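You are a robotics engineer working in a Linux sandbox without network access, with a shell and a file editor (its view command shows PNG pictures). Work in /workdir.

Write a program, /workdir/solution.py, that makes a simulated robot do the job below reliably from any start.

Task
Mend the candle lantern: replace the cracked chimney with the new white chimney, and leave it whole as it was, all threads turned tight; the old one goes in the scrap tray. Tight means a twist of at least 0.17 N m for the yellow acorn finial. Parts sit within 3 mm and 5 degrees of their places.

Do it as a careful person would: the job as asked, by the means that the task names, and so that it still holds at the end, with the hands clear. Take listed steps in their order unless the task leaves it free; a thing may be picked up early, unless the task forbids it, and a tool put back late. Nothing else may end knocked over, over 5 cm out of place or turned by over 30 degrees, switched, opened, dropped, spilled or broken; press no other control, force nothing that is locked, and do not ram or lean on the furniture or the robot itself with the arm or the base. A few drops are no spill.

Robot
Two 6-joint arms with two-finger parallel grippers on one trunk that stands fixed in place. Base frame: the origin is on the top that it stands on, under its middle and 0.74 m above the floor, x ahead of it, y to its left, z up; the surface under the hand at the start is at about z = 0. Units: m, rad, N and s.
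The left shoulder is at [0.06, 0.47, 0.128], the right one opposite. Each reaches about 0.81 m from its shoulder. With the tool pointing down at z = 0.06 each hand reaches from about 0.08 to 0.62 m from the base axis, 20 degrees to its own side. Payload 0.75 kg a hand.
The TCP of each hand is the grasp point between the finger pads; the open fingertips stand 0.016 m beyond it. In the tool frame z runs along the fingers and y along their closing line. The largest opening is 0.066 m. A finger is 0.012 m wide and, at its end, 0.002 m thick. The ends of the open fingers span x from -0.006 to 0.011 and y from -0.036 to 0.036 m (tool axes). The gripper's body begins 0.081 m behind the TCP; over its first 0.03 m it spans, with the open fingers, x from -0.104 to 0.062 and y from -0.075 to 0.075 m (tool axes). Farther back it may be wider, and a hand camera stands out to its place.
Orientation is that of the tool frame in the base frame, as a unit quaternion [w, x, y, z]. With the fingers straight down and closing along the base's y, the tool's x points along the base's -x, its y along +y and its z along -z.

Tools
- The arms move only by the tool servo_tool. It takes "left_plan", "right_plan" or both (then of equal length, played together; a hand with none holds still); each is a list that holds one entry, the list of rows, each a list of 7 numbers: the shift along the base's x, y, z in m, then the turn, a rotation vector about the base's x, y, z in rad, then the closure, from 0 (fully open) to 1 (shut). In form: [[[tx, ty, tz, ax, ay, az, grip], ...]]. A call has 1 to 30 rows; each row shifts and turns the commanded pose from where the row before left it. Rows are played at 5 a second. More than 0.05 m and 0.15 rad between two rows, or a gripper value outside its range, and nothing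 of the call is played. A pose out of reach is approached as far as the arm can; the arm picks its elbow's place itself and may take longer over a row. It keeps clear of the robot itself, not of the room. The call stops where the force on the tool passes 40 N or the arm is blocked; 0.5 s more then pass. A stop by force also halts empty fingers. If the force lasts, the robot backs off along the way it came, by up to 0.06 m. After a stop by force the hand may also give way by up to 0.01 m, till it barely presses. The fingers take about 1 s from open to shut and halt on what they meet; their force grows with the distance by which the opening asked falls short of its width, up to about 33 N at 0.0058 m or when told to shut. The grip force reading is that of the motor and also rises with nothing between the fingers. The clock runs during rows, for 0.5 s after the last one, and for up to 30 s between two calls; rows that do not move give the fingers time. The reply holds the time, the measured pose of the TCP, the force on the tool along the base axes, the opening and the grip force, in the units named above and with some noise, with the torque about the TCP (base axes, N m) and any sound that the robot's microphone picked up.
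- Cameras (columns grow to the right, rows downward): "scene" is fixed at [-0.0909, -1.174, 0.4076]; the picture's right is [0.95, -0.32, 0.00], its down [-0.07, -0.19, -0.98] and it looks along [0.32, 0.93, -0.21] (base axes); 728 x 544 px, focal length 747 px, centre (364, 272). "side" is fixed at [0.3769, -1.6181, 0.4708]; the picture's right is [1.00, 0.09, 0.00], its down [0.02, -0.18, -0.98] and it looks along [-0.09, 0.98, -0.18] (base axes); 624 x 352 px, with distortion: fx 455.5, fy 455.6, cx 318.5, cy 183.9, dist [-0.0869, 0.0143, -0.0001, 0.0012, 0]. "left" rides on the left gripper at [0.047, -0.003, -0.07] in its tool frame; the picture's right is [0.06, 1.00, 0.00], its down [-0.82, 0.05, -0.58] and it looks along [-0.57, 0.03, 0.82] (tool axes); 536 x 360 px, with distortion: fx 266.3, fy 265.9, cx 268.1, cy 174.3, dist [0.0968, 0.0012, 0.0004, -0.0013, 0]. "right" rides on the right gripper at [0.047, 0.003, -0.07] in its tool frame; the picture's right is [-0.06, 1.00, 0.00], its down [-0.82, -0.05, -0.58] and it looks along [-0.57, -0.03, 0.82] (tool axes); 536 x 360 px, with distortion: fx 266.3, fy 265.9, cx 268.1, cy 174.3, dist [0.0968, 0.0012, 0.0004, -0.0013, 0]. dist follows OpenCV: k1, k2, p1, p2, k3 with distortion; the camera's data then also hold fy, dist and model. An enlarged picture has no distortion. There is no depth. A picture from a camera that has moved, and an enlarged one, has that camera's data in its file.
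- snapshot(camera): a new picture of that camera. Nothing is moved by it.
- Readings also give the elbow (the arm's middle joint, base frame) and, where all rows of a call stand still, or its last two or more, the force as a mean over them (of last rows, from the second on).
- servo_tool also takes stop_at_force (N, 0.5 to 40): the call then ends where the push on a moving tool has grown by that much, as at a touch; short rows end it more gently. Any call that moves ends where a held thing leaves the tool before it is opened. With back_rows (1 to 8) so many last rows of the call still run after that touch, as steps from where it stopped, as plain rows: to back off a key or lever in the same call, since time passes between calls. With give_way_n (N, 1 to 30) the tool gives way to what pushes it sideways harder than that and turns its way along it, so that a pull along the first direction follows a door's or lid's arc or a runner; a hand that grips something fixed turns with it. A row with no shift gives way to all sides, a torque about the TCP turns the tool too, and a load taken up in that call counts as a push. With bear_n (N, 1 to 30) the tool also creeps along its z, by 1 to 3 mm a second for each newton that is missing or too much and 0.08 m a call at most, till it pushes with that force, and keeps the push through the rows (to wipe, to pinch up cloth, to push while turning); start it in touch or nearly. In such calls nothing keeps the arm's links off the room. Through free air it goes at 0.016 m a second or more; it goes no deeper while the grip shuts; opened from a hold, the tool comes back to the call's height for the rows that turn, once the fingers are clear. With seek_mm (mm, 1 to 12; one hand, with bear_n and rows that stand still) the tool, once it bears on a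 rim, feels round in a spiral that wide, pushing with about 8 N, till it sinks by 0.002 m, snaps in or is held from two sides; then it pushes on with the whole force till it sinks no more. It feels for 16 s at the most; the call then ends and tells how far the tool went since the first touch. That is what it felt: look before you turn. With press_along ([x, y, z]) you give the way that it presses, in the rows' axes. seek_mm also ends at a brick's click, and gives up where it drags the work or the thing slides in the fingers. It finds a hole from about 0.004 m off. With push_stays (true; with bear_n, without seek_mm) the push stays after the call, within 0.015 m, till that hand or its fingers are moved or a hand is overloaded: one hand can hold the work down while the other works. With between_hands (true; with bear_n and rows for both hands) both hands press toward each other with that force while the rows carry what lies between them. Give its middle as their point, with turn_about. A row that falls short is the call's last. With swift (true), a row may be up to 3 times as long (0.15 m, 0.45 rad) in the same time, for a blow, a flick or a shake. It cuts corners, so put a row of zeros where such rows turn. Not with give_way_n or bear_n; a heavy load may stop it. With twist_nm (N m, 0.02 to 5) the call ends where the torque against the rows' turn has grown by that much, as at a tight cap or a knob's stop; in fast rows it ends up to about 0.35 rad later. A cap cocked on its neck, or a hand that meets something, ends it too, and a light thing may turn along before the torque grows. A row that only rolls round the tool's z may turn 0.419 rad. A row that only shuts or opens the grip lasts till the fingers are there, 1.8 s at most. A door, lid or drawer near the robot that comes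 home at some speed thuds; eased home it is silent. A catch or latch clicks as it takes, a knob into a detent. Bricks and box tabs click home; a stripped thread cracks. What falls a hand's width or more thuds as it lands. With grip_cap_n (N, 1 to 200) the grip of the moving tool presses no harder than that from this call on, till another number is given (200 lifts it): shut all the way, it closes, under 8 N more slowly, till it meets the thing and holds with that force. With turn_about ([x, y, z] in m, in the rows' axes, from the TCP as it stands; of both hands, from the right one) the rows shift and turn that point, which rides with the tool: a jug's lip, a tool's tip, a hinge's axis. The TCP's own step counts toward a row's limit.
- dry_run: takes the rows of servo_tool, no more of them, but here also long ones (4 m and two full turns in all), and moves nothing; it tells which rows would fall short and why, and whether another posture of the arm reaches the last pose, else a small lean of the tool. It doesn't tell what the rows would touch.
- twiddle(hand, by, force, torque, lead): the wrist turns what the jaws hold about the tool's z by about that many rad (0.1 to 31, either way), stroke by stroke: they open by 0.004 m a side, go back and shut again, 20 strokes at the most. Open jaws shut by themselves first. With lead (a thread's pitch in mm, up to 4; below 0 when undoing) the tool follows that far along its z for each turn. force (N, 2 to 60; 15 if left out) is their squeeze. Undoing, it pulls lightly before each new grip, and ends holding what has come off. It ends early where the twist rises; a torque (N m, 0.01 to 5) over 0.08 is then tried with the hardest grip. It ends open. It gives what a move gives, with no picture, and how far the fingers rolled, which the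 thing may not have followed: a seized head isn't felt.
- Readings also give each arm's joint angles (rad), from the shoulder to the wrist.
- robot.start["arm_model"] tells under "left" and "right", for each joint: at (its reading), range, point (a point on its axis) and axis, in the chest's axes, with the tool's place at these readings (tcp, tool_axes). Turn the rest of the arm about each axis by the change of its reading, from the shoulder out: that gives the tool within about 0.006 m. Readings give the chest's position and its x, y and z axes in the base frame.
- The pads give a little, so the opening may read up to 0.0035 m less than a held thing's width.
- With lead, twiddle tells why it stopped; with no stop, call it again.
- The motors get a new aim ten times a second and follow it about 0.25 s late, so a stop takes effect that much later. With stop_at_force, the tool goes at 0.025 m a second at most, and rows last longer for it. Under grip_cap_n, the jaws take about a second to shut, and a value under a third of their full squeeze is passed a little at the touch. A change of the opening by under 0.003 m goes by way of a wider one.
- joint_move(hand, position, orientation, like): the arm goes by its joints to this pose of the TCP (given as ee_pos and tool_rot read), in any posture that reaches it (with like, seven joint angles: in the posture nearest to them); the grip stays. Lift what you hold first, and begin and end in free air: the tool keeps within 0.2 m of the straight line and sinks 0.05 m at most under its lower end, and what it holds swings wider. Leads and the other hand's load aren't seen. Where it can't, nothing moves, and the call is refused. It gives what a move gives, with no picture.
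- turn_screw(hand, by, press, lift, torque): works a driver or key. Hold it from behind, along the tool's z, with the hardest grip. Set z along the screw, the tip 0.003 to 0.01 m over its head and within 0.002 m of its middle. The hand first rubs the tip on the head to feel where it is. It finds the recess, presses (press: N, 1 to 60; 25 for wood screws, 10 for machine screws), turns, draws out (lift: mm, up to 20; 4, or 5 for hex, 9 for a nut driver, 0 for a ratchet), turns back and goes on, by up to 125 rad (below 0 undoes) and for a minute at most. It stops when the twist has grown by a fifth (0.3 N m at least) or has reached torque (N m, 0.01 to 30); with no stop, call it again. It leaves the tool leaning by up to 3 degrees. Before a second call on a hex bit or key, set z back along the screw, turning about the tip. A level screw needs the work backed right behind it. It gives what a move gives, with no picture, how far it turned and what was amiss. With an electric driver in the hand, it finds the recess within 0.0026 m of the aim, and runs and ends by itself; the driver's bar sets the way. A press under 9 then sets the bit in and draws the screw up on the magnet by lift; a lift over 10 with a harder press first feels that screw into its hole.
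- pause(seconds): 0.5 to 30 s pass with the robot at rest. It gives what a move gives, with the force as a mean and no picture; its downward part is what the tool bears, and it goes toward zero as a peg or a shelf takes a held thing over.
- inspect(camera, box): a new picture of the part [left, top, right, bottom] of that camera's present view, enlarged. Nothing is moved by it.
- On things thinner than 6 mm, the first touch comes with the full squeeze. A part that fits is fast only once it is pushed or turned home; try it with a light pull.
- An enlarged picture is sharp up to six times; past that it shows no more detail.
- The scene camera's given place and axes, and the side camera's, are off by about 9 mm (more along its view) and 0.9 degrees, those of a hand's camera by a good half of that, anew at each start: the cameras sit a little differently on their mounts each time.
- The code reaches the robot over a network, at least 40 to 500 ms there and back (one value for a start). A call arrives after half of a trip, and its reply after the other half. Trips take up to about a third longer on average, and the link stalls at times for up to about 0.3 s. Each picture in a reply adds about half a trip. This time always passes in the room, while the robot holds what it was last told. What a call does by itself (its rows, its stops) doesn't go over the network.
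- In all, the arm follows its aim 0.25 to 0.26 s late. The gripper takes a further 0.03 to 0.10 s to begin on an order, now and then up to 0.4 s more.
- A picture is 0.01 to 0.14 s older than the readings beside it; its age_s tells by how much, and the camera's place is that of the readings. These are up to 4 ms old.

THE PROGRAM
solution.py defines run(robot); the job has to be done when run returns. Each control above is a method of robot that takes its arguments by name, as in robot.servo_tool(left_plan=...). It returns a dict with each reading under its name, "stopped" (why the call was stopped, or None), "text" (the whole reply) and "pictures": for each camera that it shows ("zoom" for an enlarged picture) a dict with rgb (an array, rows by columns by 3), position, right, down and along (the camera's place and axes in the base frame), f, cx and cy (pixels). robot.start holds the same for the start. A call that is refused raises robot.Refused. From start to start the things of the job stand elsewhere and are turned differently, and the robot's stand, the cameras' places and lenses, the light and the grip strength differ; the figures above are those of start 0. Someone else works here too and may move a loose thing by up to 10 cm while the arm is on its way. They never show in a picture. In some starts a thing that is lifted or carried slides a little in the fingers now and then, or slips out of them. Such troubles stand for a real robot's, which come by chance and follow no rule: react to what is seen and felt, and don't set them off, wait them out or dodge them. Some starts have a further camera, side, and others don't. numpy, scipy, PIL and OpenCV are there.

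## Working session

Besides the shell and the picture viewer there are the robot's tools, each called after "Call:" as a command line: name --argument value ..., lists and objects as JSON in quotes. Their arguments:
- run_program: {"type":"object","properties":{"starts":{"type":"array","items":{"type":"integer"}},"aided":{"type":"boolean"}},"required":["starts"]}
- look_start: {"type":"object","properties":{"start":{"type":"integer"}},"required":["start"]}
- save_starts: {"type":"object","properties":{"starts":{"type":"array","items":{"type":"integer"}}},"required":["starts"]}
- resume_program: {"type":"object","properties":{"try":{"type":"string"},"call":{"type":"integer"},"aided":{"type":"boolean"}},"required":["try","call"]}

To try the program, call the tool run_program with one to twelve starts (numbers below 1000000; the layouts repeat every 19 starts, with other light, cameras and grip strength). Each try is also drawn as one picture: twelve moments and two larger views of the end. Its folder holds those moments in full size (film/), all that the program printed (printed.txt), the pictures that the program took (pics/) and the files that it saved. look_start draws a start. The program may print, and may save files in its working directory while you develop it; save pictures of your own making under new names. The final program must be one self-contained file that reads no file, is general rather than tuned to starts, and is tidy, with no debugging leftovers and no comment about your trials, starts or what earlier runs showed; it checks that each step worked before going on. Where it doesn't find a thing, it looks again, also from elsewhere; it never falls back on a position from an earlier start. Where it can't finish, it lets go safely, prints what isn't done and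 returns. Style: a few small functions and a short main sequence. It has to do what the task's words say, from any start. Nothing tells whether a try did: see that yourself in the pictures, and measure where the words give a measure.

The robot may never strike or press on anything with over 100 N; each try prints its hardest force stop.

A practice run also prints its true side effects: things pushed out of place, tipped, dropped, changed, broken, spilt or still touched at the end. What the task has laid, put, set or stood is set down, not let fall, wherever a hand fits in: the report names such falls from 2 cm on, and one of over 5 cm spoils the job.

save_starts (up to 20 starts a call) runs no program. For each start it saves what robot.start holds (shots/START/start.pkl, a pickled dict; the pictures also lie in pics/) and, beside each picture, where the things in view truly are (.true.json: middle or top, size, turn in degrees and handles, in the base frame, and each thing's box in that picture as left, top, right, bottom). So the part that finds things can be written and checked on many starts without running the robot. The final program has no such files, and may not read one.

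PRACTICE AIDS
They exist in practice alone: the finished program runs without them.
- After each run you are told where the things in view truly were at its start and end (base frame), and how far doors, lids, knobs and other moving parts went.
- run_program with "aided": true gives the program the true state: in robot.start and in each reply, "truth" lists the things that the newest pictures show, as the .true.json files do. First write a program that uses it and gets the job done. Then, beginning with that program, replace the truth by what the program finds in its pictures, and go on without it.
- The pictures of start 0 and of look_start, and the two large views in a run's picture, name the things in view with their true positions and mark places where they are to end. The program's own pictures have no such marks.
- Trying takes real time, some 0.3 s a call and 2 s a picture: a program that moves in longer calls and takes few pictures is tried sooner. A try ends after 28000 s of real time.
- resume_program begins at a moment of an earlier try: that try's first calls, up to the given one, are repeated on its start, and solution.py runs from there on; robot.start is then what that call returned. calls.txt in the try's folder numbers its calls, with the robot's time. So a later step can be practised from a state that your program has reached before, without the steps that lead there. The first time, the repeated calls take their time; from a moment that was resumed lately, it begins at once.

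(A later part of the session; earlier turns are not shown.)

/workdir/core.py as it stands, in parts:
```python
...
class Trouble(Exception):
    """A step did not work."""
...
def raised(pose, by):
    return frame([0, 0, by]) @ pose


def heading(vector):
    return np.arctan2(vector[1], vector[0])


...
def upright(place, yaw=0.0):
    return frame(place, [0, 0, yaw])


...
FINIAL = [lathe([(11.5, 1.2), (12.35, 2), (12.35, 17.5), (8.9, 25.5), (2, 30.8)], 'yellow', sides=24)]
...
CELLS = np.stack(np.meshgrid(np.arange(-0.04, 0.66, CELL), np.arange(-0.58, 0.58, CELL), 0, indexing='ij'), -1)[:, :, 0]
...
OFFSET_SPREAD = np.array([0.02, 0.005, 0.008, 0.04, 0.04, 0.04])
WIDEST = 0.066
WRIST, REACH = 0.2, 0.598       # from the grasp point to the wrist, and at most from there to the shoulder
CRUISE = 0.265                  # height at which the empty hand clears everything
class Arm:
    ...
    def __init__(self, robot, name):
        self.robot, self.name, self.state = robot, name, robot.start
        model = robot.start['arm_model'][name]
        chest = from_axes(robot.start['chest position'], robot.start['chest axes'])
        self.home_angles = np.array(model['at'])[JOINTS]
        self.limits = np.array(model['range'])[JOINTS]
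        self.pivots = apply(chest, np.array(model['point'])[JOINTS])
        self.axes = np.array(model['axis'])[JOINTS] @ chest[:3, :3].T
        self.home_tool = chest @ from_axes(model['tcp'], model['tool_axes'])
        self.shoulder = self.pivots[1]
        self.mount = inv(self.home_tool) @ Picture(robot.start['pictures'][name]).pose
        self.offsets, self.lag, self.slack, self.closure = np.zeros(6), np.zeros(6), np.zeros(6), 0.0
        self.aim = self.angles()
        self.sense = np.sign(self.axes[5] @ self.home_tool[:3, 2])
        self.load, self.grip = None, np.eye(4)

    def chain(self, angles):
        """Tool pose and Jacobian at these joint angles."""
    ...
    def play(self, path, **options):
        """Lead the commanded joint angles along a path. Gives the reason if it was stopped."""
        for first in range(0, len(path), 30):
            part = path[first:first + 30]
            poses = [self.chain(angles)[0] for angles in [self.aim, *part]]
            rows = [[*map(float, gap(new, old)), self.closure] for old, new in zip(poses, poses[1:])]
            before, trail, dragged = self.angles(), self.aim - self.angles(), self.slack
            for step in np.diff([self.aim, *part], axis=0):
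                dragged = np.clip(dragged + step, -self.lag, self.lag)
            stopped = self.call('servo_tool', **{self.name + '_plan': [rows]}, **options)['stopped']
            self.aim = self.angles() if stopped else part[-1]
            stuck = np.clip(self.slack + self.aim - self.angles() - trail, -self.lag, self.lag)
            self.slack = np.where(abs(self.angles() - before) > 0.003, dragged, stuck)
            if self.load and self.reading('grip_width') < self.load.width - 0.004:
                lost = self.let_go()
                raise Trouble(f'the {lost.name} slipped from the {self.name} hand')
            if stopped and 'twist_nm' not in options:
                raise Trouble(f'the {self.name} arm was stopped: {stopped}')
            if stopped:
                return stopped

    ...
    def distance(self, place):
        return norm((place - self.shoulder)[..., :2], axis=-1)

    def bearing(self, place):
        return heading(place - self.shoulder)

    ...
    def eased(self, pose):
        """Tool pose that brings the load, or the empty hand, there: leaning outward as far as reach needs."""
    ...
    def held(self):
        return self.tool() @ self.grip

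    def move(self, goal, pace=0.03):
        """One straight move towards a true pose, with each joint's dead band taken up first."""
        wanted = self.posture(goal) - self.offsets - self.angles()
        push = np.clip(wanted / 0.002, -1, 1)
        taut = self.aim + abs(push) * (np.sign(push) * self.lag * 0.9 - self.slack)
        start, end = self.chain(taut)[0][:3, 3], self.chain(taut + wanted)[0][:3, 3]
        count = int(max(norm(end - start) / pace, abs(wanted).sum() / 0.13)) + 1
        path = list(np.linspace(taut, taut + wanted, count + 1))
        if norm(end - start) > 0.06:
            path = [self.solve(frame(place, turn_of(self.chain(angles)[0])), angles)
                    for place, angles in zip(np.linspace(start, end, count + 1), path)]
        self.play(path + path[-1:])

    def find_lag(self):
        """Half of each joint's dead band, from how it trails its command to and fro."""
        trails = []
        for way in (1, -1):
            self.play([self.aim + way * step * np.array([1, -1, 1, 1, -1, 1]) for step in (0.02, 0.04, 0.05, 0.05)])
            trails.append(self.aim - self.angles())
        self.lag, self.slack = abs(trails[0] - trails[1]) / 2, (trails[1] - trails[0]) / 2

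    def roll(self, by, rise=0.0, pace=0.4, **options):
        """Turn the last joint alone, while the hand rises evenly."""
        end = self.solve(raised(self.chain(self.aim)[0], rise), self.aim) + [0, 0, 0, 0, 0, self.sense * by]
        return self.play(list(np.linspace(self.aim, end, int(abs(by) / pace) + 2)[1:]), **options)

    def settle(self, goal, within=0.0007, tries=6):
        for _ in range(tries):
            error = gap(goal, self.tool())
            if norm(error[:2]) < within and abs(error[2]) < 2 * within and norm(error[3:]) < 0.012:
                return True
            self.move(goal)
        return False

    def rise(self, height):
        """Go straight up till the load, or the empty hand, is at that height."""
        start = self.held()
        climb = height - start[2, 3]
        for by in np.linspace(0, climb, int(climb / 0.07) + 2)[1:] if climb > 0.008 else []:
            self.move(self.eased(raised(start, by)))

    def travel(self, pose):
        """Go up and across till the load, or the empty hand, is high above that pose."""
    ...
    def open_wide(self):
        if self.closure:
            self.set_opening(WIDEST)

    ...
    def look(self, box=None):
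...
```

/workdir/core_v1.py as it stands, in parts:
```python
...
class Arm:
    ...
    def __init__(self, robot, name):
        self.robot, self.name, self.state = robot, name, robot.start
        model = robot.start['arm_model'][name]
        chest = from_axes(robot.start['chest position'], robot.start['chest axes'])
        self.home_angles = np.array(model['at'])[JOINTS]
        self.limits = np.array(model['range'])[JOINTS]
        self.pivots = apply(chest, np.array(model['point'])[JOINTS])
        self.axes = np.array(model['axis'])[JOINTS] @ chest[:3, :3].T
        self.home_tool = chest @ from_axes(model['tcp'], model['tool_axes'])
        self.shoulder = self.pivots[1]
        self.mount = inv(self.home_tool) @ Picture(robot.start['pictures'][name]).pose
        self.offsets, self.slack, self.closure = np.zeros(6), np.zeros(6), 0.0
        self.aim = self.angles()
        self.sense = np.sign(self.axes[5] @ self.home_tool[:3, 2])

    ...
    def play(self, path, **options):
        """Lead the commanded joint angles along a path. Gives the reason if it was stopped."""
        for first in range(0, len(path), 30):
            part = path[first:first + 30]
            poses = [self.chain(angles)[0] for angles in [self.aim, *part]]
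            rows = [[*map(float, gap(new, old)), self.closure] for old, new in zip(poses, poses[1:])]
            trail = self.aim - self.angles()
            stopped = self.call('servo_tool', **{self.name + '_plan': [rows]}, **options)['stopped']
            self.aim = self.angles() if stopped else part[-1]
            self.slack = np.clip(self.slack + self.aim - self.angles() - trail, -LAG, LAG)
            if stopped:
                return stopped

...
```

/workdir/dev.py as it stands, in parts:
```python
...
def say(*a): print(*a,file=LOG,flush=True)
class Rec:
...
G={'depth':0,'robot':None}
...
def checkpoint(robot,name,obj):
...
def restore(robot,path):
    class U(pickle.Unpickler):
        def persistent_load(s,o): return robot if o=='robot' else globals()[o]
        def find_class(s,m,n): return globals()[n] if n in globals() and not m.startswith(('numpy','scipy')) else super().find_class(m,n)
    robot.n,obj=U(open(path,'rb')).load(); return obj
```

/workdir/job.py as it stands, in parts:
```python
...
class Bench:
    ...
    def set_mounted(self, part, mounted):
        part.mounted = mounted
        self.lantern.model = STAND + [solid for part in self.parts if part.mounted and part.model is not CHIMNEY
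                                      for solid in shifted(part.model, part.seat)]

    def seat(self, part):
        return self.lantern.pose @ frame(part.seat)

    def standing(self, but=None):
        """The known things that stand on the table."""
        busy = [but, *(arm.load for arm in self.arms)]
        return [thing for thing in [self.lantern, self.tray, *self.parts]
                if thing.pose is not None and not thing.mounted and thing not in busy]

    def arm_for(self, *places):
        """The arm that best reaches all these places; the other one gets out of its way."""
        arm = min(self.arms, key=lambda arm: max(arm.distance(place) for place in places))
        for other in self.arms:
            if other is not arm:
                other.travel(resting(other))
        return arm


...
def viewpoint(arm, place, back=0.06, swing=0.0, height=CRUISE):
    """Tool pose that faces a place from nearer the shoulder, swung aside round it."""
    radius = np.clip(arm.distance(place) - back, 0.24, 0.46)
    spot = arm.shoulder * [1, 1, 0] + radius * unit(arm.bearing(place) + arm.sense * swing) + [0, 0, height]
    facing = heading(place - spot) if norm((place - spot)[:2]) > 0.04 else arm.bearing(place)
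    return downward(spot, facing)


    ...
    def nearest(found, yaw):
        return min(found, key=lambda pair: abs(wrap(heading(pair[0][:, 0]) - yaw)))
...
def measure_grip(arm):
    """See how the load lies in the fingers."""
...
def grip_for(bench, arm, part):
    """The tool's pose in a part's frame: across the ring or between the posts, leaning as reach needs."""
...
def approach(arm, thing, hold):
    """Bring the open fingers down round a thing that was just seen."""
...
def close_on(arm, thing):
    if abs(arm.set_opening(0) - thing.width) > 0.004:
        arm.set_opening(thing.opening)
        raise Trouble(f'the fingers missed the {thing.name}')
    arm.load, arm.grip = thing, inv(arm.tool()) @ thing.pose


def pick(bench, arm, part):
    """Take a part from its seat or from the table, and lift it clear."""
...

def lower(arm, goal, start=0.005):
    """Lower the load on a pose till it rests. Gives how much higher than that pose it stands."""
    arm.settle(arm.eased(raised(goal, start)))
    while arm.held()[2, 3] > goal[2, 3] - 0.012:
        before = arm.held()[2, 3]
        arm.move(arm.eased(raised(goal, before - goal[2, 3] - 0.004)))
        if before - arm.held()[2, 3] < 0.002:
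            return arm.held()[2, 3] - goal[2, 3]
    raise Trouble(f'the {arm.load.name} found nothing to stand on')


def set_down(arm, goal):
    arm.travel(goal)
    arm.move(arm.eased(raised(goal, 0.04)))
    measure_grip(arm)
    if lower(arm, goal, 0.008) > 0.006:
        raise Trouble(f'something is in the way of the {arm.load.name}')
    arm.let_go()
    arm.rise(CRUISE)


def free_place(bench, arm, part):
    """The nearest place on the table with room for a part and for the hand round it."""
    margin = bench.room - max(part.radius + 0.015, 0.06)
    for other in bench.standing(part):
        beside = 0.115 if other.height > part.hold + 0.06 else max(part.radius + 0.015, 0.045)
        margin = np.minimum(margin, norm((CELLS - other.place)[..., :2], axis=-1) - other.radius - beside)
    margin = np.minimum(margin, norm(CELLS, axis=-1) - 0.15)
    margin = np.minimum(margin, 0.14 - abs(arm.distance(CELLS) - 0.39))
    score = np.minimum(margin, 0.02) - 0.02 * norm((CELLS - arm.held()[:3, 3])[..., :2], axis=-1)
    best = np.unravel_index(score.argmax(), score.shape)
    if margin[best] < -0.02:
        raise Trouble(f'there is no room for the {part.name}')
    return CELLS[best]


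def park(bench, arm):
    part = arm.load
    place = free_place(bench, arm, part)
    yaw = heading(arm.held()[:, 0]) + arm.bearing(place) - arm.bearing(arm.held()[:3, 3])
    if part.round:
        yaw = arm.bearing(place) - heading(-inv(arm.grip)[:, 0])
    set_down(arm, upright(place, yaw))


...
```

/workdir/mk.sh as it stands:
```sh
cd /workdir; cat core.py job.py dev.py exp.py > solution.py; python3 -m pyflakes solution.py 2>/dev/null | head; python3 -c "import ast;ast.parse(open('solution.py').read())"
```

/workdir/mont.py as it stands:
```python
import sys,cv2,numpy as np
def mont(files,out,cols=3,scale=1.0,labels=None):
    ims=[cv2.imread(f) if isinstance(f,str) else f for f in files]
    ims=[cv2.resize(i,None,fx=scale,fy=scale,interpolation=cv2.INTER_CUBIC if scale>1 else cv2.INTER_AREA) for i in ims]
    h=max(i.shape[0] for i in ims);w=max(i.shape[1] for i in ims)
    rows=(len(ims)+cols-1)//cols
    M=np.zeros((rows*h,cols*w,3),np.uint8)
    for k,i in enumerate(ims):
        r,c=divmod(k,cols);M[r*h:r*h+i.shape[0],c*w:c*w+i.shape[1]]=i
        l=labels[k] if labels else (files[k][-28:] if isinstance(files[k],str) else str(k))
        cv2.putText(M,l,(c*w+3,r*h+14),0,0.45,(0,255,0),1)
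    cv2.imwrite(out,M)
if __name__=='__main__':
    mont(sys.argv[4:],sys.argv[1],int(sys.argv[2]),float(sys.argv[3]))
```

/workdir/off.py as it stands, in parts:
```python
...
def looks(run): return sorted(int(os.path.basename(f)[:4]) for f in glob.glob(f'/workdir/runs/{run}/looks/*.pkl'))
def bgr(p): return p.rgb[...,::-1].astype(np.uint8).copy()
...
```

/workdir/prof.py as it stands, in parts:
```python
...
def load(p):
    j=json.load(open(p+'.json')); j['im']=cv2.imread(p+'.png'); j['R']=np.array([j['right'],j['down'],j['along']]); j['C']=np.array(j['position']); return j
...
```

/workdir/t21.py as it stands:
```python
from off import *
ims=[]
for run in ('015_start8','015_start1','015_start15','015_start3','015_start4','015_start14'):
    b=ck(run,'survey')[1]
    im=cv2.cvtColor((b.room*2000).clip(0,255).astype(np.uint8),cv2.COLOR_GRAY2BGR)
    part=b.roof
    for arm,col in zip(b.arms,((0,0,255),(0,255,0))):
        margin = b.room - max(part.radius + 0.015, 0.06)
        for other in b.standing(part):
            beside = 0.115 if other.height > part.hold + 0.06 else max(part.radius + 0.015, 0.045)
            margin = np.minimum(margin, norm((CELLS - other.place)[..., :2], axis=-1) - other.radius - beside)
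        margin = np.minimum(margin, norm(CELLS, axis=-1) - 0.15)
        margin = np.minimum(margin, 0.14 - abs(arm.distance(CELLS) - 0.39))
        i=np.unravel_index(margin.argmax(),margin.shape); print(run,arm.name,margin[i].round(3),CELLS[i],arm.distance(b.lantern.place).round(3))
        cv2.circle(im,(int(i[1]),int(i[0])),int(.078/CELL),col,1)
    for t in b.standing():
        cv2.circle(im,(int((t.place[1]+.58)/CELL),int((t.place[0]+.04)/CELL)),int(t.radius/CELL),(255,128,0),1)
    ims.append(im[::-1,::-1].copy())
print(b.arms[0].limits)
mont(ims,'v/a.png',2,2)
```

View /workdir/v/a.png

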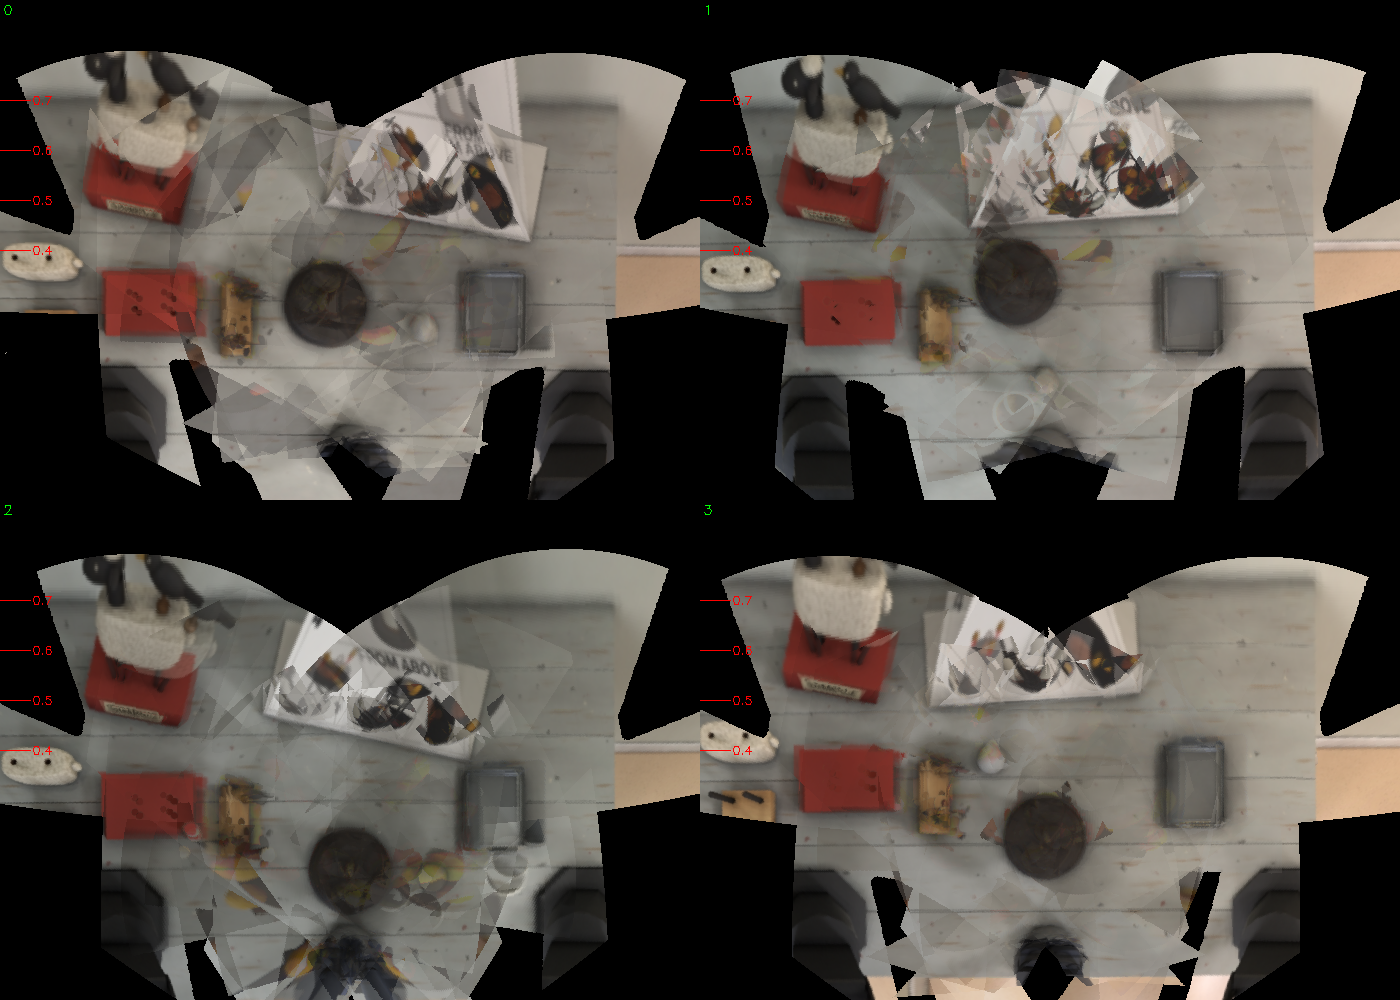

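```bash
cd /workdir && sed -i "s/    b=ck(run,'survey')\[1\]/    b=ck(run,'survey')[1]; chart(b,[look(run,n,b) for n in looks(run)[:14]])/" t21.py && python3 t21.py
```

```text
015_start8 left 0.033 [0.464 0.2   0.   ] 0.481
015_start8 right 0.02 [ 0.092 -0.156  0.   ] 0.566
015_start1 left 0.012 [0.072 0.184 0.   ] 0.485
015_start1 right 0.039 [ 0.528 -0.416  0.   ] 0.6
015_start15 left 0.002 [0.336 0.088 0.   ] 0.481
015_start15 right 0.039 [ 0.524 -0.416  0.   ] 0.479
015_start3 left 0.021 [0.072 0.168 0.   ] 0.489
015_start3 right 0.039 [ 0.528 -0.412  0.   ] 0.506
015_start4 left 0.016 [0.12  0.168 0.   ] 0.52
015_start4 right 0.065 [ 0.392 -0.4    0.   ] 0.446
015_start14 left 0.02 [0.12  0.148 0.   ] 0.579
015_start14 right 0.011 [ 0.468 -0.448  0.   ] 0.446
[[-3.054  3.054]
 [-1.815  1.222]
 [ 0.035  3.107]
 [-3.054  3.054]
 [-1.833  2.199]
 [-3.054  3.054]]
```

View /workdir/v/a.png

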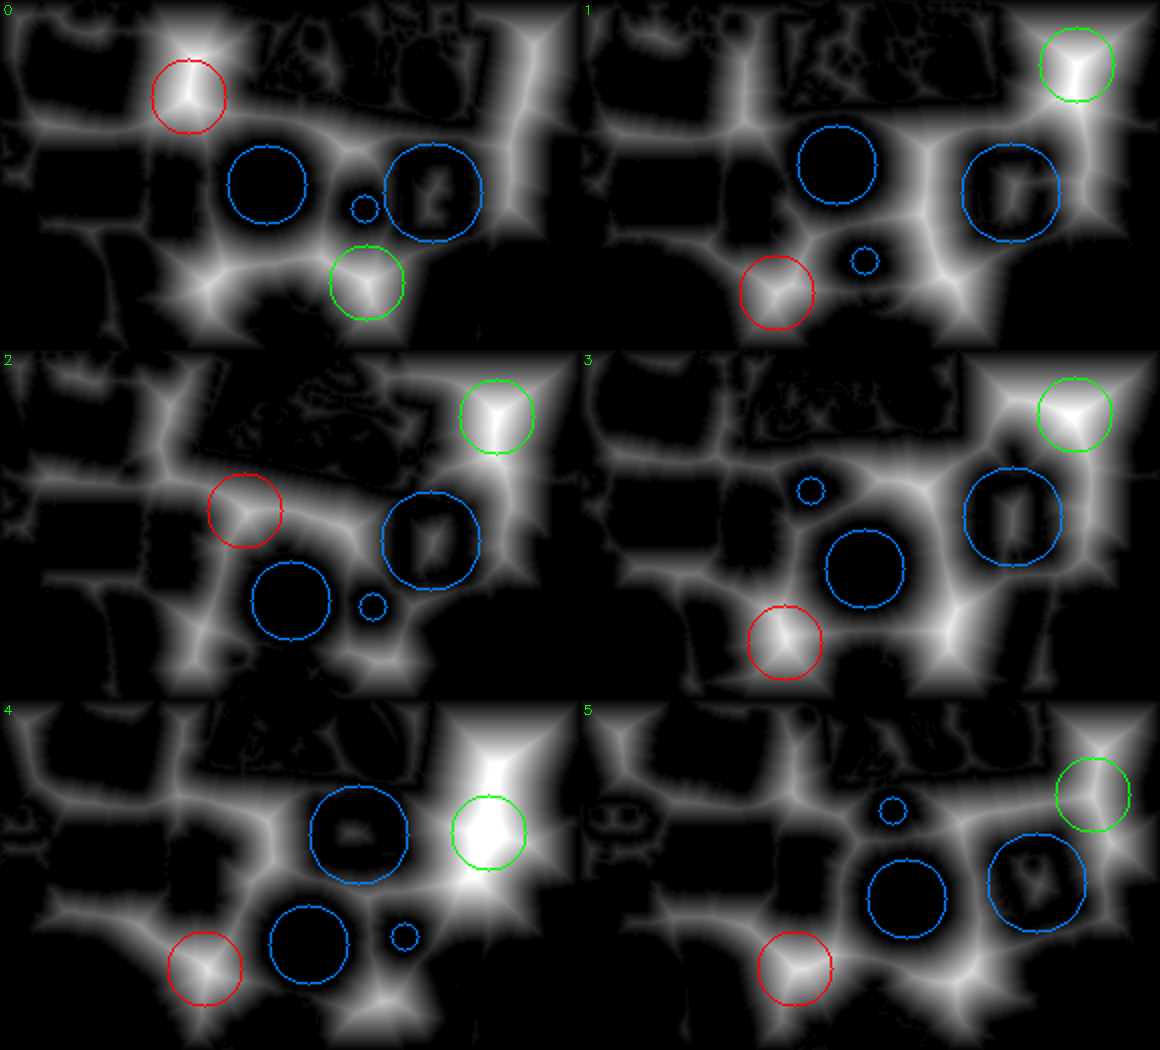

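```bash
cd /workdir && python3 - <<'E'
import re
s=open('core.py').read()
s=s.replace("""WIDEST = 0.066
""","""LAG = np.array([0.0025, 0.012, 0.007, 0.003, 0.004, 0.003])     # half of each joint's dead band
STIFFNESS = 75                  # of the shoulder and the elbow, N m per rad
WIDEST = 0.066
""")
s=s.replace("self.offsets, self.lag, self.slack, self.closure = np.zeros(6), np.zeros(6), np.zeros(6), 0.0","self.offsets, self.slack, self.closure = np.zeros(6), np.zeros(6), 0.0")
s=s.replace("-self.lag, self.lag","-LAG, LAG").replace("self.lag * 0.9","LAG * 0.85")
a=s.index("    def find_lag"); b=s.index("    def roll(")
s=s[:a]+'''    def press(self, force):
        """Lower the aim so that the hand, which rests on something, bears on it harder by that force."""
        change = -self.chain(self.aim)[1][2] * force / STIFFNESS
        self.play([self.aim + change * share for share in (0.5, 1)])

'''+s[b:]
open('core.py','w').write(s)
s=open('job.py').read()
a=s.index("def lower("); b=s.index("def set_down(")
s=s[:a]+'''def lower(arm, goal, start=0.005):
    """Lower the load on a pose till it rests. Gives how much higher than that pose it stands."""
    arm.settle(arm.eased(raised(goal, start)))
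    heights = [arm.held()[2, 3] - goal[2, 3]]
    while heights[-1] > -0.012:
        arm.move(arm.eased(raised(goal, heights[-1] - 0.004)))
        heights.append(arm.held()[2, 3] - goal[2, 3])
        if len(heights) > 2 and heights[-3] - heights[-1] < 0.002:
            return heights[-1]
    raise Trouble(f'the {arm.load.name} found nothing to stand on')


'''+s[b:]
a=s.index("def free_place("); b=s.index("def park(")
s=s[:a]+'''def free_place(bench, arm, part):
    """The nearest place on the table with room for a part and for the hand round it."""
    def away(place):
        return norm((CELLS - place)[..., :2], axis=-1)
    margins = [bench.room - max(part.radius + 0.015, 0.06), away(0) - 0.15, 0.5 - CELLS[..., 0],
               0.14 - abs(arm.distance(CELLS) - 0.39)]
    for other in bench.standing(part):
        beside = 0.115 if other.height > part.hold + 0.06 else max(part.radius + 0.015, 0.045)
        margins.append(away(other.place) - other.radius - beside)
    if part.model is FINIAL:
        margins.append(away(free_place(bench, bench.nearest(bench.lantern.place), bench.roof)) - 0.11)
    margin = np.min(margins, 0)
    score = np.minimum(margin, 0.02) - 0.02 * away(bench.lantern.place)
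    best = np.unravel_index(score.argmax(), score.shape)
    if margin[best] < -0.02:
        raise Trouble(f'there is no room for the {part.name}')
    return CELLS[best]


'''+s[b:]
s=s.replace('''    def arm_for(self, *places):
        """The arm that best reaches all these places; the other one gets out of its way."""
        arm = min(self.arms, key=lambda arm: max(arm.distance(place) for place in places))
''','''    def nearest(self, *places):
        return min(self.arms, key=lambda arm: max(arm.distance(place) for place in places))

    def arm_for(self, *places):
        """The arm that best reaches all these places; the other one gets out of its way."""
        arm = self.nearest(*places)
''')
open('job.py','w').write(s)
E
cat > exp.py <<'E'
def run(robot):
    robot=G['robot']=Rec(robot); b=restore(robot,'/workdir/runs/015_start3/ck_un2.pkl'); b.room=b.room[:,10:300]
    try:
        a=b.arm_for(b.tray.place); pick(b,a,b.roof); park(b,a); checkpoint(robot,'roof',b)
        a.open_wide()
        for back,sw in((.06,0),(.14,.3),(.14,-.3)):
            a.travel(viewpoint(a,b.roof.place,back,sw)); a.look()
        a=b.arm_for(b.lantern.place,b.tray.place)
        for back,sw in((.14,.3),(.14,-.3),(.06,0)):
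            a.travel(viewpoint(a,b.lantern.place,back,sw)); a.look()
        b.old.pose=b.seat(b.old); approach(a,b.old,grip_for(b,a,b.old)); close_on(a,b.old)
        a.move(a.eased(raised(a.held(),.025)),.005); b.set_mounted(b.old,False); a.look(); a.rise(.19); measure_grip(a)
        for sw in(.3,-.3,0):
            a.travel(viewpoint(a,b.tray.place,.06,sw)@a.grip); a.look()
        p=b.tray.place+[0,0,.004]; set_down(a,upright(p,a.bearing(p)-heading(-inv(a.grip)[:,0]))); checkpoint(robot,'old',b)
        for back,sw in((.06,0),(.14,.3)):
            a.travel(viewpoint(a,b.tray.place,back,sw)); a.look()
        for back,sw in((.14,.3),(.14,-.3),(.06,0),(0,0)):
            a.travel(viewpoint(a,b.lantern.place,back,sw)); a.look()
        a.look([130,60,400,240])
    except Exception: say(traceback.format_exc())
E
sh mk.sh
```

```text
(no output)
```

Call:
resume_program --try "015_start3" --call 244 --aided true

```text
start 3: the program ran to its end; ended at 623 s after 95 calls; force stops 0; side effects: none; picture: runs/019_start3/film.png
truly, at the start (base frame, m): black candle lantern middle [0.224, 0.008, 0.084], turned -80.0 degrees; white chimney middle [0.38, 0.114, 0.062], turned 176.0 degrees; round lantern roof middle [0.224, 0.008, 0.189], turned -80.0 degrees; yellow acorn finial middle [0.285, 0.02, 0.175], turned -80.0 degrees; yellow acorn finial middle [0.184, 0.056, 0.175], turned -80.0 degrees; yellow acorn finial middle [0.203, -0.05, 0.175], turned -80.0 degrees; cracked chimney middle [0.224, 0.008, 0.086], turned -80.0 degrees; scrap tray top [0.325, -0.29, 0.004], turned -90.0 degrees; black dowel leg middle [0.301, 0.564, 0.048], turned -90.0 degrees; red drilled plinth middle [0.335, 0.4, 0.02], turned -90.0 degrees; woolly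 sheep body middle [0.405, 0.595, 0.03], turned -90.0 degrees; finished sample sheep middle [0.565, 0.42, 0.097], turned -102.0 degrees; black dowel leg middle [0.301, 0.616, 0.048], turned -90.0 degrees; black dowel leg middle [0.249, 0.564, 0.048], turned -90.0 degrees; scrap tray middle [0.325, -0.29, 0.015], turned -90.0 degrees; black dowel leg middle [0.249, 0.616, 0.048], turned -90.0 degrees
truly, at the end (base frame, m): black candle lantern middle [0.226, 0.006, 0.084], turned -76.0 degrees; white chimney middle [0.38, 0.114, 0.062], turned 176.0 degrees; round lantern roof middle [0.075, -0.125, 0.039], turned -59.0 degrees; yellow acorn finial middle [0.148, 0.211, 0.016], turned -88.0 degrees; yellow acorn finial middle [0.075, 0.165, 0.016], turned -101.0 degrees; yellow acorn finial middle [0.146, -0.194, 0.016], turned -91.0 degrees; cracked chimney middle [0.333, -0.287, 0.066], turned -116.0 degrees; scrap tray top [0.325, -0.29, 0.004], turned -90.0 degrees; black dowel leg middle [0.301, 0.564, 0.048], turned -90.0 degrees; black dowel leg middle [0.249, 0.564, 0.048], turned -90.0 degrees; red drilled plinth middle [0.335, 0.4, 0.02], turned -90.0 degrees; black dowel leg middle [0.301, 0.616, 0.048], turned -90.0 degrees; black dowel leg middle [0.249, 0.616, 0.048], turned -90.0 degrees; woolly sheep body middle [0.405, 0.595, 0.03], turned -90.0 degrees; black sheep head middle [0.26, 0.242, 0.041], turned -90.0 degrees; wooden crow middle [0.35, 0.224, 0.041], turned -90.0 degrees
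```

```bash
cd /workdir; cut -c1-170 runs/019_start3/log.txt; cat > t22.py <<'E'
from off import *
run=sys.argv[1]; ns=[int(x) for x in sys.argv[3:]] or looks(run)
mont([bgr(look(run,n)) for n in ns],'v/a.png',int(sys.argv[2]),labels=[str(n) for n in ns])
E
python3 t22.py 019_start3 4
```

```text
> pick  right roof t=0 n=244
  > locate  right lantern t=0 n=244
        [245] servo r t=461.3  p [0.1447, -0.1925, 0.2689] q [1.691, 1.665, -0.049] F [-1.0, -4.3, -4.3] Tz 0.03 w 0.0661 0.1  
        [246] servo r t=464.8  p [0.2026, -0.0463, 0.2671] q [0.998, 1.799, -0.047] F [-2.5, -9.4, -5.2] Tz 0.04 w 0.0661 0.1  
    > recognise   lantern t=464.8 n=247
        fit q=0.80 p[225.7   6.5   0.1] tilt[0.1 0.1] yaw-75.6 pic 247
    < recognise True p[225.7   6.5   0.1] tilt[0.1 0.1] yaw-75.6 TRUE [0.226, 0.006] z0.0 tilt0 yaw-76.0
  > grip_for  right roof t=464.8 n=247
  < grip_for p[-3.   0.  80.2] tilt[-4.  0.] yaw-0.0
  > approach right roof p[-3.   0.  80.2] tilt[-4.  0.] yaw-0.0 t=464.8 n=247
        [248] servo r t=468.8  p [0.2219, 0.0099, 0.2679] q [0.6, 1.878, -0.627] F [-4.3, -11.6, -6.7] Tz -0.04 w 0.0661 0.0  
        [249] servo r t=470.0  p [0.2266, 0.0129, 0.2553] q [0.602, 1.871, -0.639] F [-3.5, -8.5, -4.5] Tz 0.0 w 0.0661 0.1  
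    > refine right roof t=470.0 n=249
        fit q=0.94 p[226.5   7.  150.3] tilt[-0.2 -0.2] yaw-75.3 pic 250
    < refine  p[226.5   7.  150.3] tilt[-0.2 -0.2] yaw-75.3 TRUE [0.226, 0.007] z0.15 tilt0 yaw-76.0
        [251] servo r t=471.6  p [0.2272, 0.0138, 0.2533] q [0.609, 1.864, -0.639] F [1.4, 2.7, 2.0] Tz 0.01 w 0.0299 0.1  
        [252] servo r t=472.9  p [0.2219, 0.0132, 0.2579] q [0.593, 1.881, -0.639] F [2.3, 6.8, 0.8] Tz -0.04 w 0.0299 0.0  
        [253] servo r t=474.2  p [0.2257, 0.0126, 0.2564] q [0.6, 1.874, -0.642] F [5.0, 14.0, 6.1] Tz 0.04 w 0.0299 0.0  
      settle True 2 [-1.2  0.1  0.6  2.1 -0.4 -0.2]
        [254] servo r t=475.9  p [0.2247, 0.0148, 0.2334] q [0.747, 1.768, -0.642] F [4.8, 14.6, 5.7] Tz 0.0 w 0.0299 0.0  
        [255] servo r t=477.1  p [0.2247, 0.0145, 0.2336] q [0.752, 1.765, -0.642] F [4.9, 13.7, 4.6] Tz 0.0 w 0.0299 0.0  
        [256] servo r t=478.4  p [0.2253, 0.0117, 0.2333] q [0.784, 1.747, -0.642] F [5.1, 14.2, 6.0] Tz 0.0 w 0.0299 0.1  
        [257] servo r t=479.8  p [0.224, 0.0123, 0.2383] q [0.763, 1.763, -0.648] F [-1.9, -9.2, -3.6] Tz 0.0 w 0.0299 0.0  
        [258] servo r t=481.1  p [0.2245, 0.013, 0.2316] q [0.785, 1.744, -0.642] F [1.1, 4.1, 2.9] Tz -0.02 w 0.0299 0.0  
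        [259] servo r t=482.4  p [0.2242, 0.0119, 0.2378] q [0.759, 1.765, -0.642] F [-4.2, -11.6, -5.9] Tz 0.03 w 0.0299 0.1  
      settle False 6 [ 0.5  0.9 -3.8 -0.5  1.1  1.6]
  > close_on right roof t=482.4 n=259
        [260] servo r t=483.7  p [0.2243, 0.012, 0.2378] q [0.759, 1.765, -0.649] F [-0.9, -5.6, -0.1] Tz -0.01 w 0.0054 32.6  
        [261] servo r t=485.7  p [0.2239, 0.0109, 0.2606] q [0.614, 1.869, -0.641] F [-4.6, -12.6, -7.6] Tz -0.02 w 0.0054 32.8  
        [262] servo r t=487.2  p [0.2232, 0.0085, 0.2775] q [0.518, 1.932, -0.635] F [-3.1, -11.8, -8.3] Tz 0.0 w 0.0054 33.4  
  > measure_grip right t=487.2 n=262
        fit q=0.89 p[225.2   2.9 269.8] tilt[-0.6 -1.2] yaw-76.3 pic 263
  < measure_grip  held p[226.    4.6 189.8] tilt[-0.6 -1.2] yaw-76.3 intool p[ -8.7  -0.2 -83.7] tilt[3.9 0.3] yaw179.2 TRUE [0.225, 0.004] z0.188 tilt1 yaw-76.0
> park  right t=487.2 n=263
  > free_place  right roof t=487.2 n=263
  < free_place [  72. -124.    0.]
  > set_down right p[  72. -124.    0.] tilt[ 0. -0.] yaw-59.0 t=487.2 n=263
        [264] servo r t=492.4  p [0.0718, -0.1136, 0.2844] q [1.447, 1.66, -0.661] F [0.2, 6.3, -0.2] Tz -0.02 w 0.0054 33.3  
        [265] servo r t=495.4  p [0.0696, -0.1157, 0.1265] q [1.927, 1.147, -0.679] F [0.1, 0.8, 1.9] Tz 0.06 w 0.0054 33.5  
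    > measure_grip right t=495.4 n=265
        fit q=0.91 p[  71.  -121.3  119.9] tilt[-0.   0.2] yaw-58.8 pic 266
    < measure_grip  held p[  71.  -121.5   39.9] tilt[-0.   0.2] yaw-58.8 intool p[ -8.7  -0.2 -83.6] tilt[4.1 0.2] yaw179.0 TRUE [0.072, -0.123] z0.037 tilt1 yaw-59.0
    > lower right p[  72. -124.    0.] tilt[ 0. -0.] yaw-59.0 0.0080 t=495.4 n=266
        [267] servo r t=497.2  p [0.072, -0.1166, 0.0958] q [1.991, 1.044, -0.688] F [-0.2, 0.3, 1.5] Tz -0.01 w 0.0054 32.9  
        [268] servo r t=498.5  p [0.0694, -0.118, 0.0938] q [2.005, 1.03, -0.681] F [1.0, 7.8, -2.5] Tz -0.01 w 0.0054 33.3  
        [269] servo r t=499.7  p [0.0712, -0.1181, 0.0963] q [2.0, 1.038, -0.688] F [0.3, 4.8, -4.0] Tz 0.05 w 0.0054 33.0  
        [270] servo r t=501.0  p [0.0708, -0.1172, 0.0932] q [2.005, 1.026, -0.688] F [1.3, 0.8, 1.2] Tz 0.05 w 0.0054 32.5  
        [271] servo r t=502.3  p [0.0711, -0.1188, 0.0952] q [2.002, 1.04, -0.686] F [-0.2, 2.4, -5.4] Tz -0.01 w 0.0054 33.2  
        [272] servo r t=503.6  p [0.0698, -0.1182, 0.0956] q [2.002, 1.037, -0.682] F [0.8, -2.4, -1.3] Tz -0.03 w 0.0054 33.4  
      settle False 6 [ 0.7 -0.  -1.  -1.   0.3  1.5]
        [273] servo r t=504.9  p [0.0706, -0.1176, 0.0904] q [2.011, 1.019, -0.684] F [-1.0, 0.5, 1.4] Tz -0.01 w 0.0054 33.6  
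        [274] servo r t=506.1  p [0.071, -0.118, 0.0881] q [2.016, 1.011, -0.686] F [-0.3, 1.4, 1.9] Tz -0.02 w 0.0054 32.3  
        [275] servo r t=507.4  p [0.0709, -0.1182, 0.0876] q [2.018, 1.009, -0.693] F [0.3, -3.3, 12.1] Tz -0.01 w 0.0054 32.8  
        [276] servo r t=508.7  p [0.071, -0.117, 0.0879] q [2.018, 1.004, -0.688] F [-0.6, -5.9, 18.5] Tz -0.07 w 0.0054 32.9  
    < lower 0.0012
        [277] servo r t=509.9  p [0.0711, -0.1169, 0.0823] q [2.019, 0.997, -0.688] F [-0.4, 0.3, 3.5] Tz 0.01 w 0.0303 0.0  
        [278] servo r t=511.8  p [0.0718, -0.1205, 0.145] q [1.904, 1.203, -0.686] F [0.9, 0.4, -4.5] Tz -0.02 w 0.0303 0.0  
        [279] servo r t=513.7  p [0.0719, -0.1182, 0.2041] q [1.733, 1.405, -0.665] F [0.2, 0.7, -3.6] Tz 0.02 w 0.0303 0.1  
        [280] servo r t=515.6  p [0.072, -0.1204, 0.2686] q [1.529, 1.611, -0.658] F [-0.3, -1.1, -4.7] Tz 0.02 w 0.0303 0.0  
CHECKPOINT roof 280
        [281] servo r t=517.0  p [0.0718, -0.1203, 0.2691] q [1.527, 1.611, -0.651] F [-0.6, 0.5, -2.2] Tz 0.05 w 0.0662 0.0  
        [282] servo r t=519.9  p [0.072, -0.18, 0.2692] q [1.695, 1.658, -0.059] F [0.1, 6.2, 2.2] Tz 0.04 w 0.0662 0.1  
        [284] servo r t=523.7  p [-0.0005, -0.2373, 0.2683] q [1.834, 1.684, 0.791] F [-1.5, 6.4, 2.7] Tz 0.03 w 0.0662 0.1  
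        [286] servo r t=528.7  p [0.143, -0.2394, 0.2613] q [1.841, 1.669, -0.888] F [-1.6, -3.1, -1.3] Tz -0.04 w 0.0662 0.1  
        [288] servo r t=534.7  p [0.0725, -0.1061, 0.2675] q [1.424, 1.689, 0.848] F [-0.2, -7.0, -4.0] Tz 0.04 w 0.0662 0.1  
        [290] servo r t=539.9  p [0.2791, -0.173, 0.2673] q [1.412, 1.681, -0.949] F [-2.7, -4.2, -2.2] Tz 0.0 w 0.0662 0.1  
        [292] servo r t=544.5  p [0.2025, -0.0485, 0.267] q [1.014, 1.791, -0.051] F [-4.0, -9.1, -5.3] Tz 0.02 w 0.0662 0.0  
> grip_for  right cracked chimney t=544.5 n=293
< grip_for p[  0.   0. 111.] tilt[-0.  0.] yaw-30.0
> approach right cracked chimney p[  0.   0. 111.] tilt[-0.  0.] yaw-30.0 t=544.5 n=293
        [294] servo r t=547.4  p [0.2246, 0.0068, 0.2677] q [0.571, 1.911, -0.105] F [-4.6, -12.5, -7.2] Tz -0.02 w 0.0662 0.0  
        [295] servo r t=549.7  p [0.2254, 0.0159, 0.1824] q [0.922, 1.635, -0.113] F [1.2, 6.4, 3.2] Tz -0.04 w 0.0662 0.1  
  > refine right cracked chimney t=549.7 n=295
        fit q=0.97 p[225.2   6.1  25.3] tilt[-0.1 -0.2] yaw-75.3 pic 296
  < refine  p[225.2   6.1  25.3] tilt[-0.1 -0.2] yaw-75.3 TRUE [0.226, 0.007] z0.024 tilt0 yaw-76.0
        [297] servo r t=550.8  p [0.2254, 0.0158, 0.1823] q [0.922, 1.635, -0.113] F [1.9, 5.6, 4.3] Tz -0.02 w 0.0662 0.1  
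        [298] servo r t=552.1  p [0.2259, 0.01, 0.1716] q [0.965, 1.623, -0.115] F [4.2, 13.5, 2.8] Tz -0.01 w 0.0662 0.0  
        [299] servo r t=553.4  p [0.2238, 0.0102, 0.1756] q [0.969, 1.62, -0.12] F [4.0, 10.8, 1.5] Tz -0.02 w 0.0662 0.0  
      settle True 2 [ 0.6 -0.7  1.2  0.7 -8.4 -2.7]
        [300] servo r t=555.1  p [0.2254, 0.01, 0.1415] q [1.094, 1.492, -0.112] F [4.2, 10.4, 2.1] Tz 0.02 w 0.0662 0.1  
      settle True 1 [-0.9 -0.3 -1.6 -4.   2.7  5.4]
> close_on right cracked chimney t=555.1 n=300
        [301] servo r t=556.8  p [0.2254, 0.0098, 0.1403] q [1.101, 1.487, -0.112] F [2.2, 7.3, -0.1] Tz -0.01 w 0.0546 32.6  
        [302] servo r t=559.1  p [0.2251, 0.0082, 0.1619] q [1.03, 1.567, -0.112] F [1.5, 2.1, -6.1] Tz 0.02 w 0.0546 33.2  
        [304] servo r t=561.2  p [0.2245, 0.0049, 0.2141] q [0.852, 1.735, -0.113] F [-3.5, -11.1, -6.3] Tz 0.0 w 0.0546 32.8  
        [305] servo r t=563.3  p [0.2231, 0.0032, 0.2569] q [0.621, 1.908, -0.112] F [-4.3, -12.3, -8.2] Tz 0.02 w 0.0546 32.4  
        [306] servo r t=564.8  p [0.2204, -0.0063, 0.3011] q [0.578, 1.923, -0.115] F [1.3, 1.2, -4.2] Tz 0.04 w 0.0546 33.0  
> measure_grip right t=564.8 n=306
        fit q=0.82 p[221.6  -9.6 297.2] tilt[-1.6 -6. ] yaw-75.2 pic 307
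< measure_grip  held p[224.8   1.9 186.8] tilt[-1.6 -6. ] yaw-75.2 intool p[  -0.8    1.2 -111.1] tilt[-0.  -0.7] yaw-149.8 TRUE [0.223, -0.003] z0.182 tilt6 yaw-75.0
        [308] servo r t=571.9  p [0.2324, -0.2566, 0.3212] q [1.543, 1.82, 1.075] F [3.6, 4.9, 2.9] Tz -0.02 w 0.0546 32.7  
        [310] servo r t=578.2  p [0.3135, -0.3958, 0.3062] q [1.625, 1.791, -1.18] F [-2.9, -1.0, -3.7] Tz -0.02 w 0.0546 32.7  
        [312] servo r t=582.0  p [0.2798, -0.3216, 0.3037] q [1.628, 1.787, -0.051] F [-1.2, -1.8, -1.4] Tz 0.08 w 0.0546 33.2  
> set_down right p[ 328. -288.    4.] tilt[ 0. -0.] yaw-115.6 t=582.0 n=313
        [314] servo r t=584.1  p [0.3301, -0.2877, 0.3027] q [1.431, 1.789, -0.051] F [-4.4, -4.0, -6.0] Tz 0.05 w 0.0546 32.8  
        [315] servo r t=586.8  p [0.3347, -0.2833, 0.1596] q [1.894, 1.302, -0.026] F [0.9, 0.7, 0.9] Tz -0.02 w 0.0546 32.9  
  > measure_grip right t=586.8 n=315
        fit q=0.78 p[ 331.2 -285.5  156.8] tilt[-0.3  0. ] yaw-116.1 pic 316
  < measure_grip  held p[ 331.8 -285.6   45.8] tilt[-0.3  0. ] yaw-116.1 intool p[  -0.8    1.1 -111.1] tilt[-0.  -0.7] yaw-149.8 TRUE [0.335, -0.284] z0.046 tilt0 yaw-11
  > lower right p[ 328. -288.    4.] tilt[ 0. -0.] yaw-115.6 0.0080 t=586.8 n=316
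        [317] servo r t=588.6  p [0.3321, -0.2863, 0.1262] q [1.986, 1.189, -0.047] F [0.8, 0.5, 1.9] Tz 0.03 w 0.0546 32.9  
        [318] servo r t=589.9  p [0.3312, -0.2857, 0.1253] q [1.986, 1.19, -0.03] F [-2.8, -2.5, -1.0] Tz 0.01 w 0.0546 32.7  
      settle True 2 [0.4 0.1 0.4 3.4 1.1 2.5]
        [319] servo r t=591.2  p [0.3314, -0.2849, 0.1222] q [1.988, 1.183, -0.037] F [-0.8, 0.5, 2.2] Tz -0.01 w 0.0546 32.8  
        [320] servo r t=592.5  p [0.332, -0.2857, 0.1186] q [2.004, 1.161, -0.035] F [1.3, 1.1, 2.0] Tz -0.02 w 0.0546 32.7  
        [321] servo r t=593.8  p [0.3328, -0.286, 0.1172] q [2.007, 1.154, -0.042] F [-1.3, 0.4, 5.6] Tz 0.03 w 0.0546 32.7  
        [322] servo r t=595.0  p [0.3331, -0.2857, 0.117] q [2.007, 1.152, -0.037] F [-3.6, -4.5, 12.2] Tz 0.1 w 0.0547 33.1  
  < lower -0.0007
        [323] servo r t=596.1  p [0.3316, -0.2843, 0.1128] q [2.011, 1.147, -0.028] F [0.6, 0.3, 2.0] Tz 0.03 w 0.0659 0.1  
        [324] servo r t=597.8  p [0.3299, -0.2856, 0.1669] q [1.892, 1.325, -0.035] F [1.0, 0.2, -3.8] Tz 0.01 w 0.0659 0.1  
        [325] servo r t=599.4  p [0.3315, -0.2861, 0.2144] q [1.751, 1.485, -0.026] F [0.4, 0.0, -4.7] Tz 0.04 w 0.0659 0.0  
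        [326] servo r t=601.1  p [0.3296, -0.2852, 0.2652] q [1.576, 1.662, -0.038] F [-4.6, -2.9, -3.8] Tz 0.02 w 0.0659 0.0  
CHECKPOINT old 326
        [327] servo r t=603.0  p [0.2814, -0.3235, 0.2709] q [1.761, 1.672, -0.052] F [5.1, 3.3, 2.4] Tz -0.02 w 0.0659 0.0  
        [329] servo r t=606.5  p [0.2114, -0.2827, 0.2669] q [1.84, 1.677, 0.899] F [4.0, 4.3, 2.6] Tz 0.01 w 0.0659 0.0  
        [331] servo r t=610.3  p [0.0672, -0.104, 0.2623] q [1.429, 1.681, 0.862] F [-0.9, -6.3, -4.7] Tz -0.04 w 0.0659 0.1  
        [333] servo r t=615.5  p [0.2797, -0.1793, 0.2757] q [1.417, 1.682, -0.953] F [-4.2, -4.3, -3.6] Tz 0.0 w 0.0659 0.0  
        [335] servo r t=620.2  p [0.2006, -0.0488, 0.2674] q [1.012, 1.798, -0.047] F [-3.0, -8.0, -4.1] Tz 0.03 w 0.0659 0.1  
        [337] servo r t=622.1  p [0.212, -0.0337, 0.2677] q [0.892, 1.833, -0.052] F [-4.3, -10.0, -6.9] Tz 0.02 w 0.0659 0.1  
```

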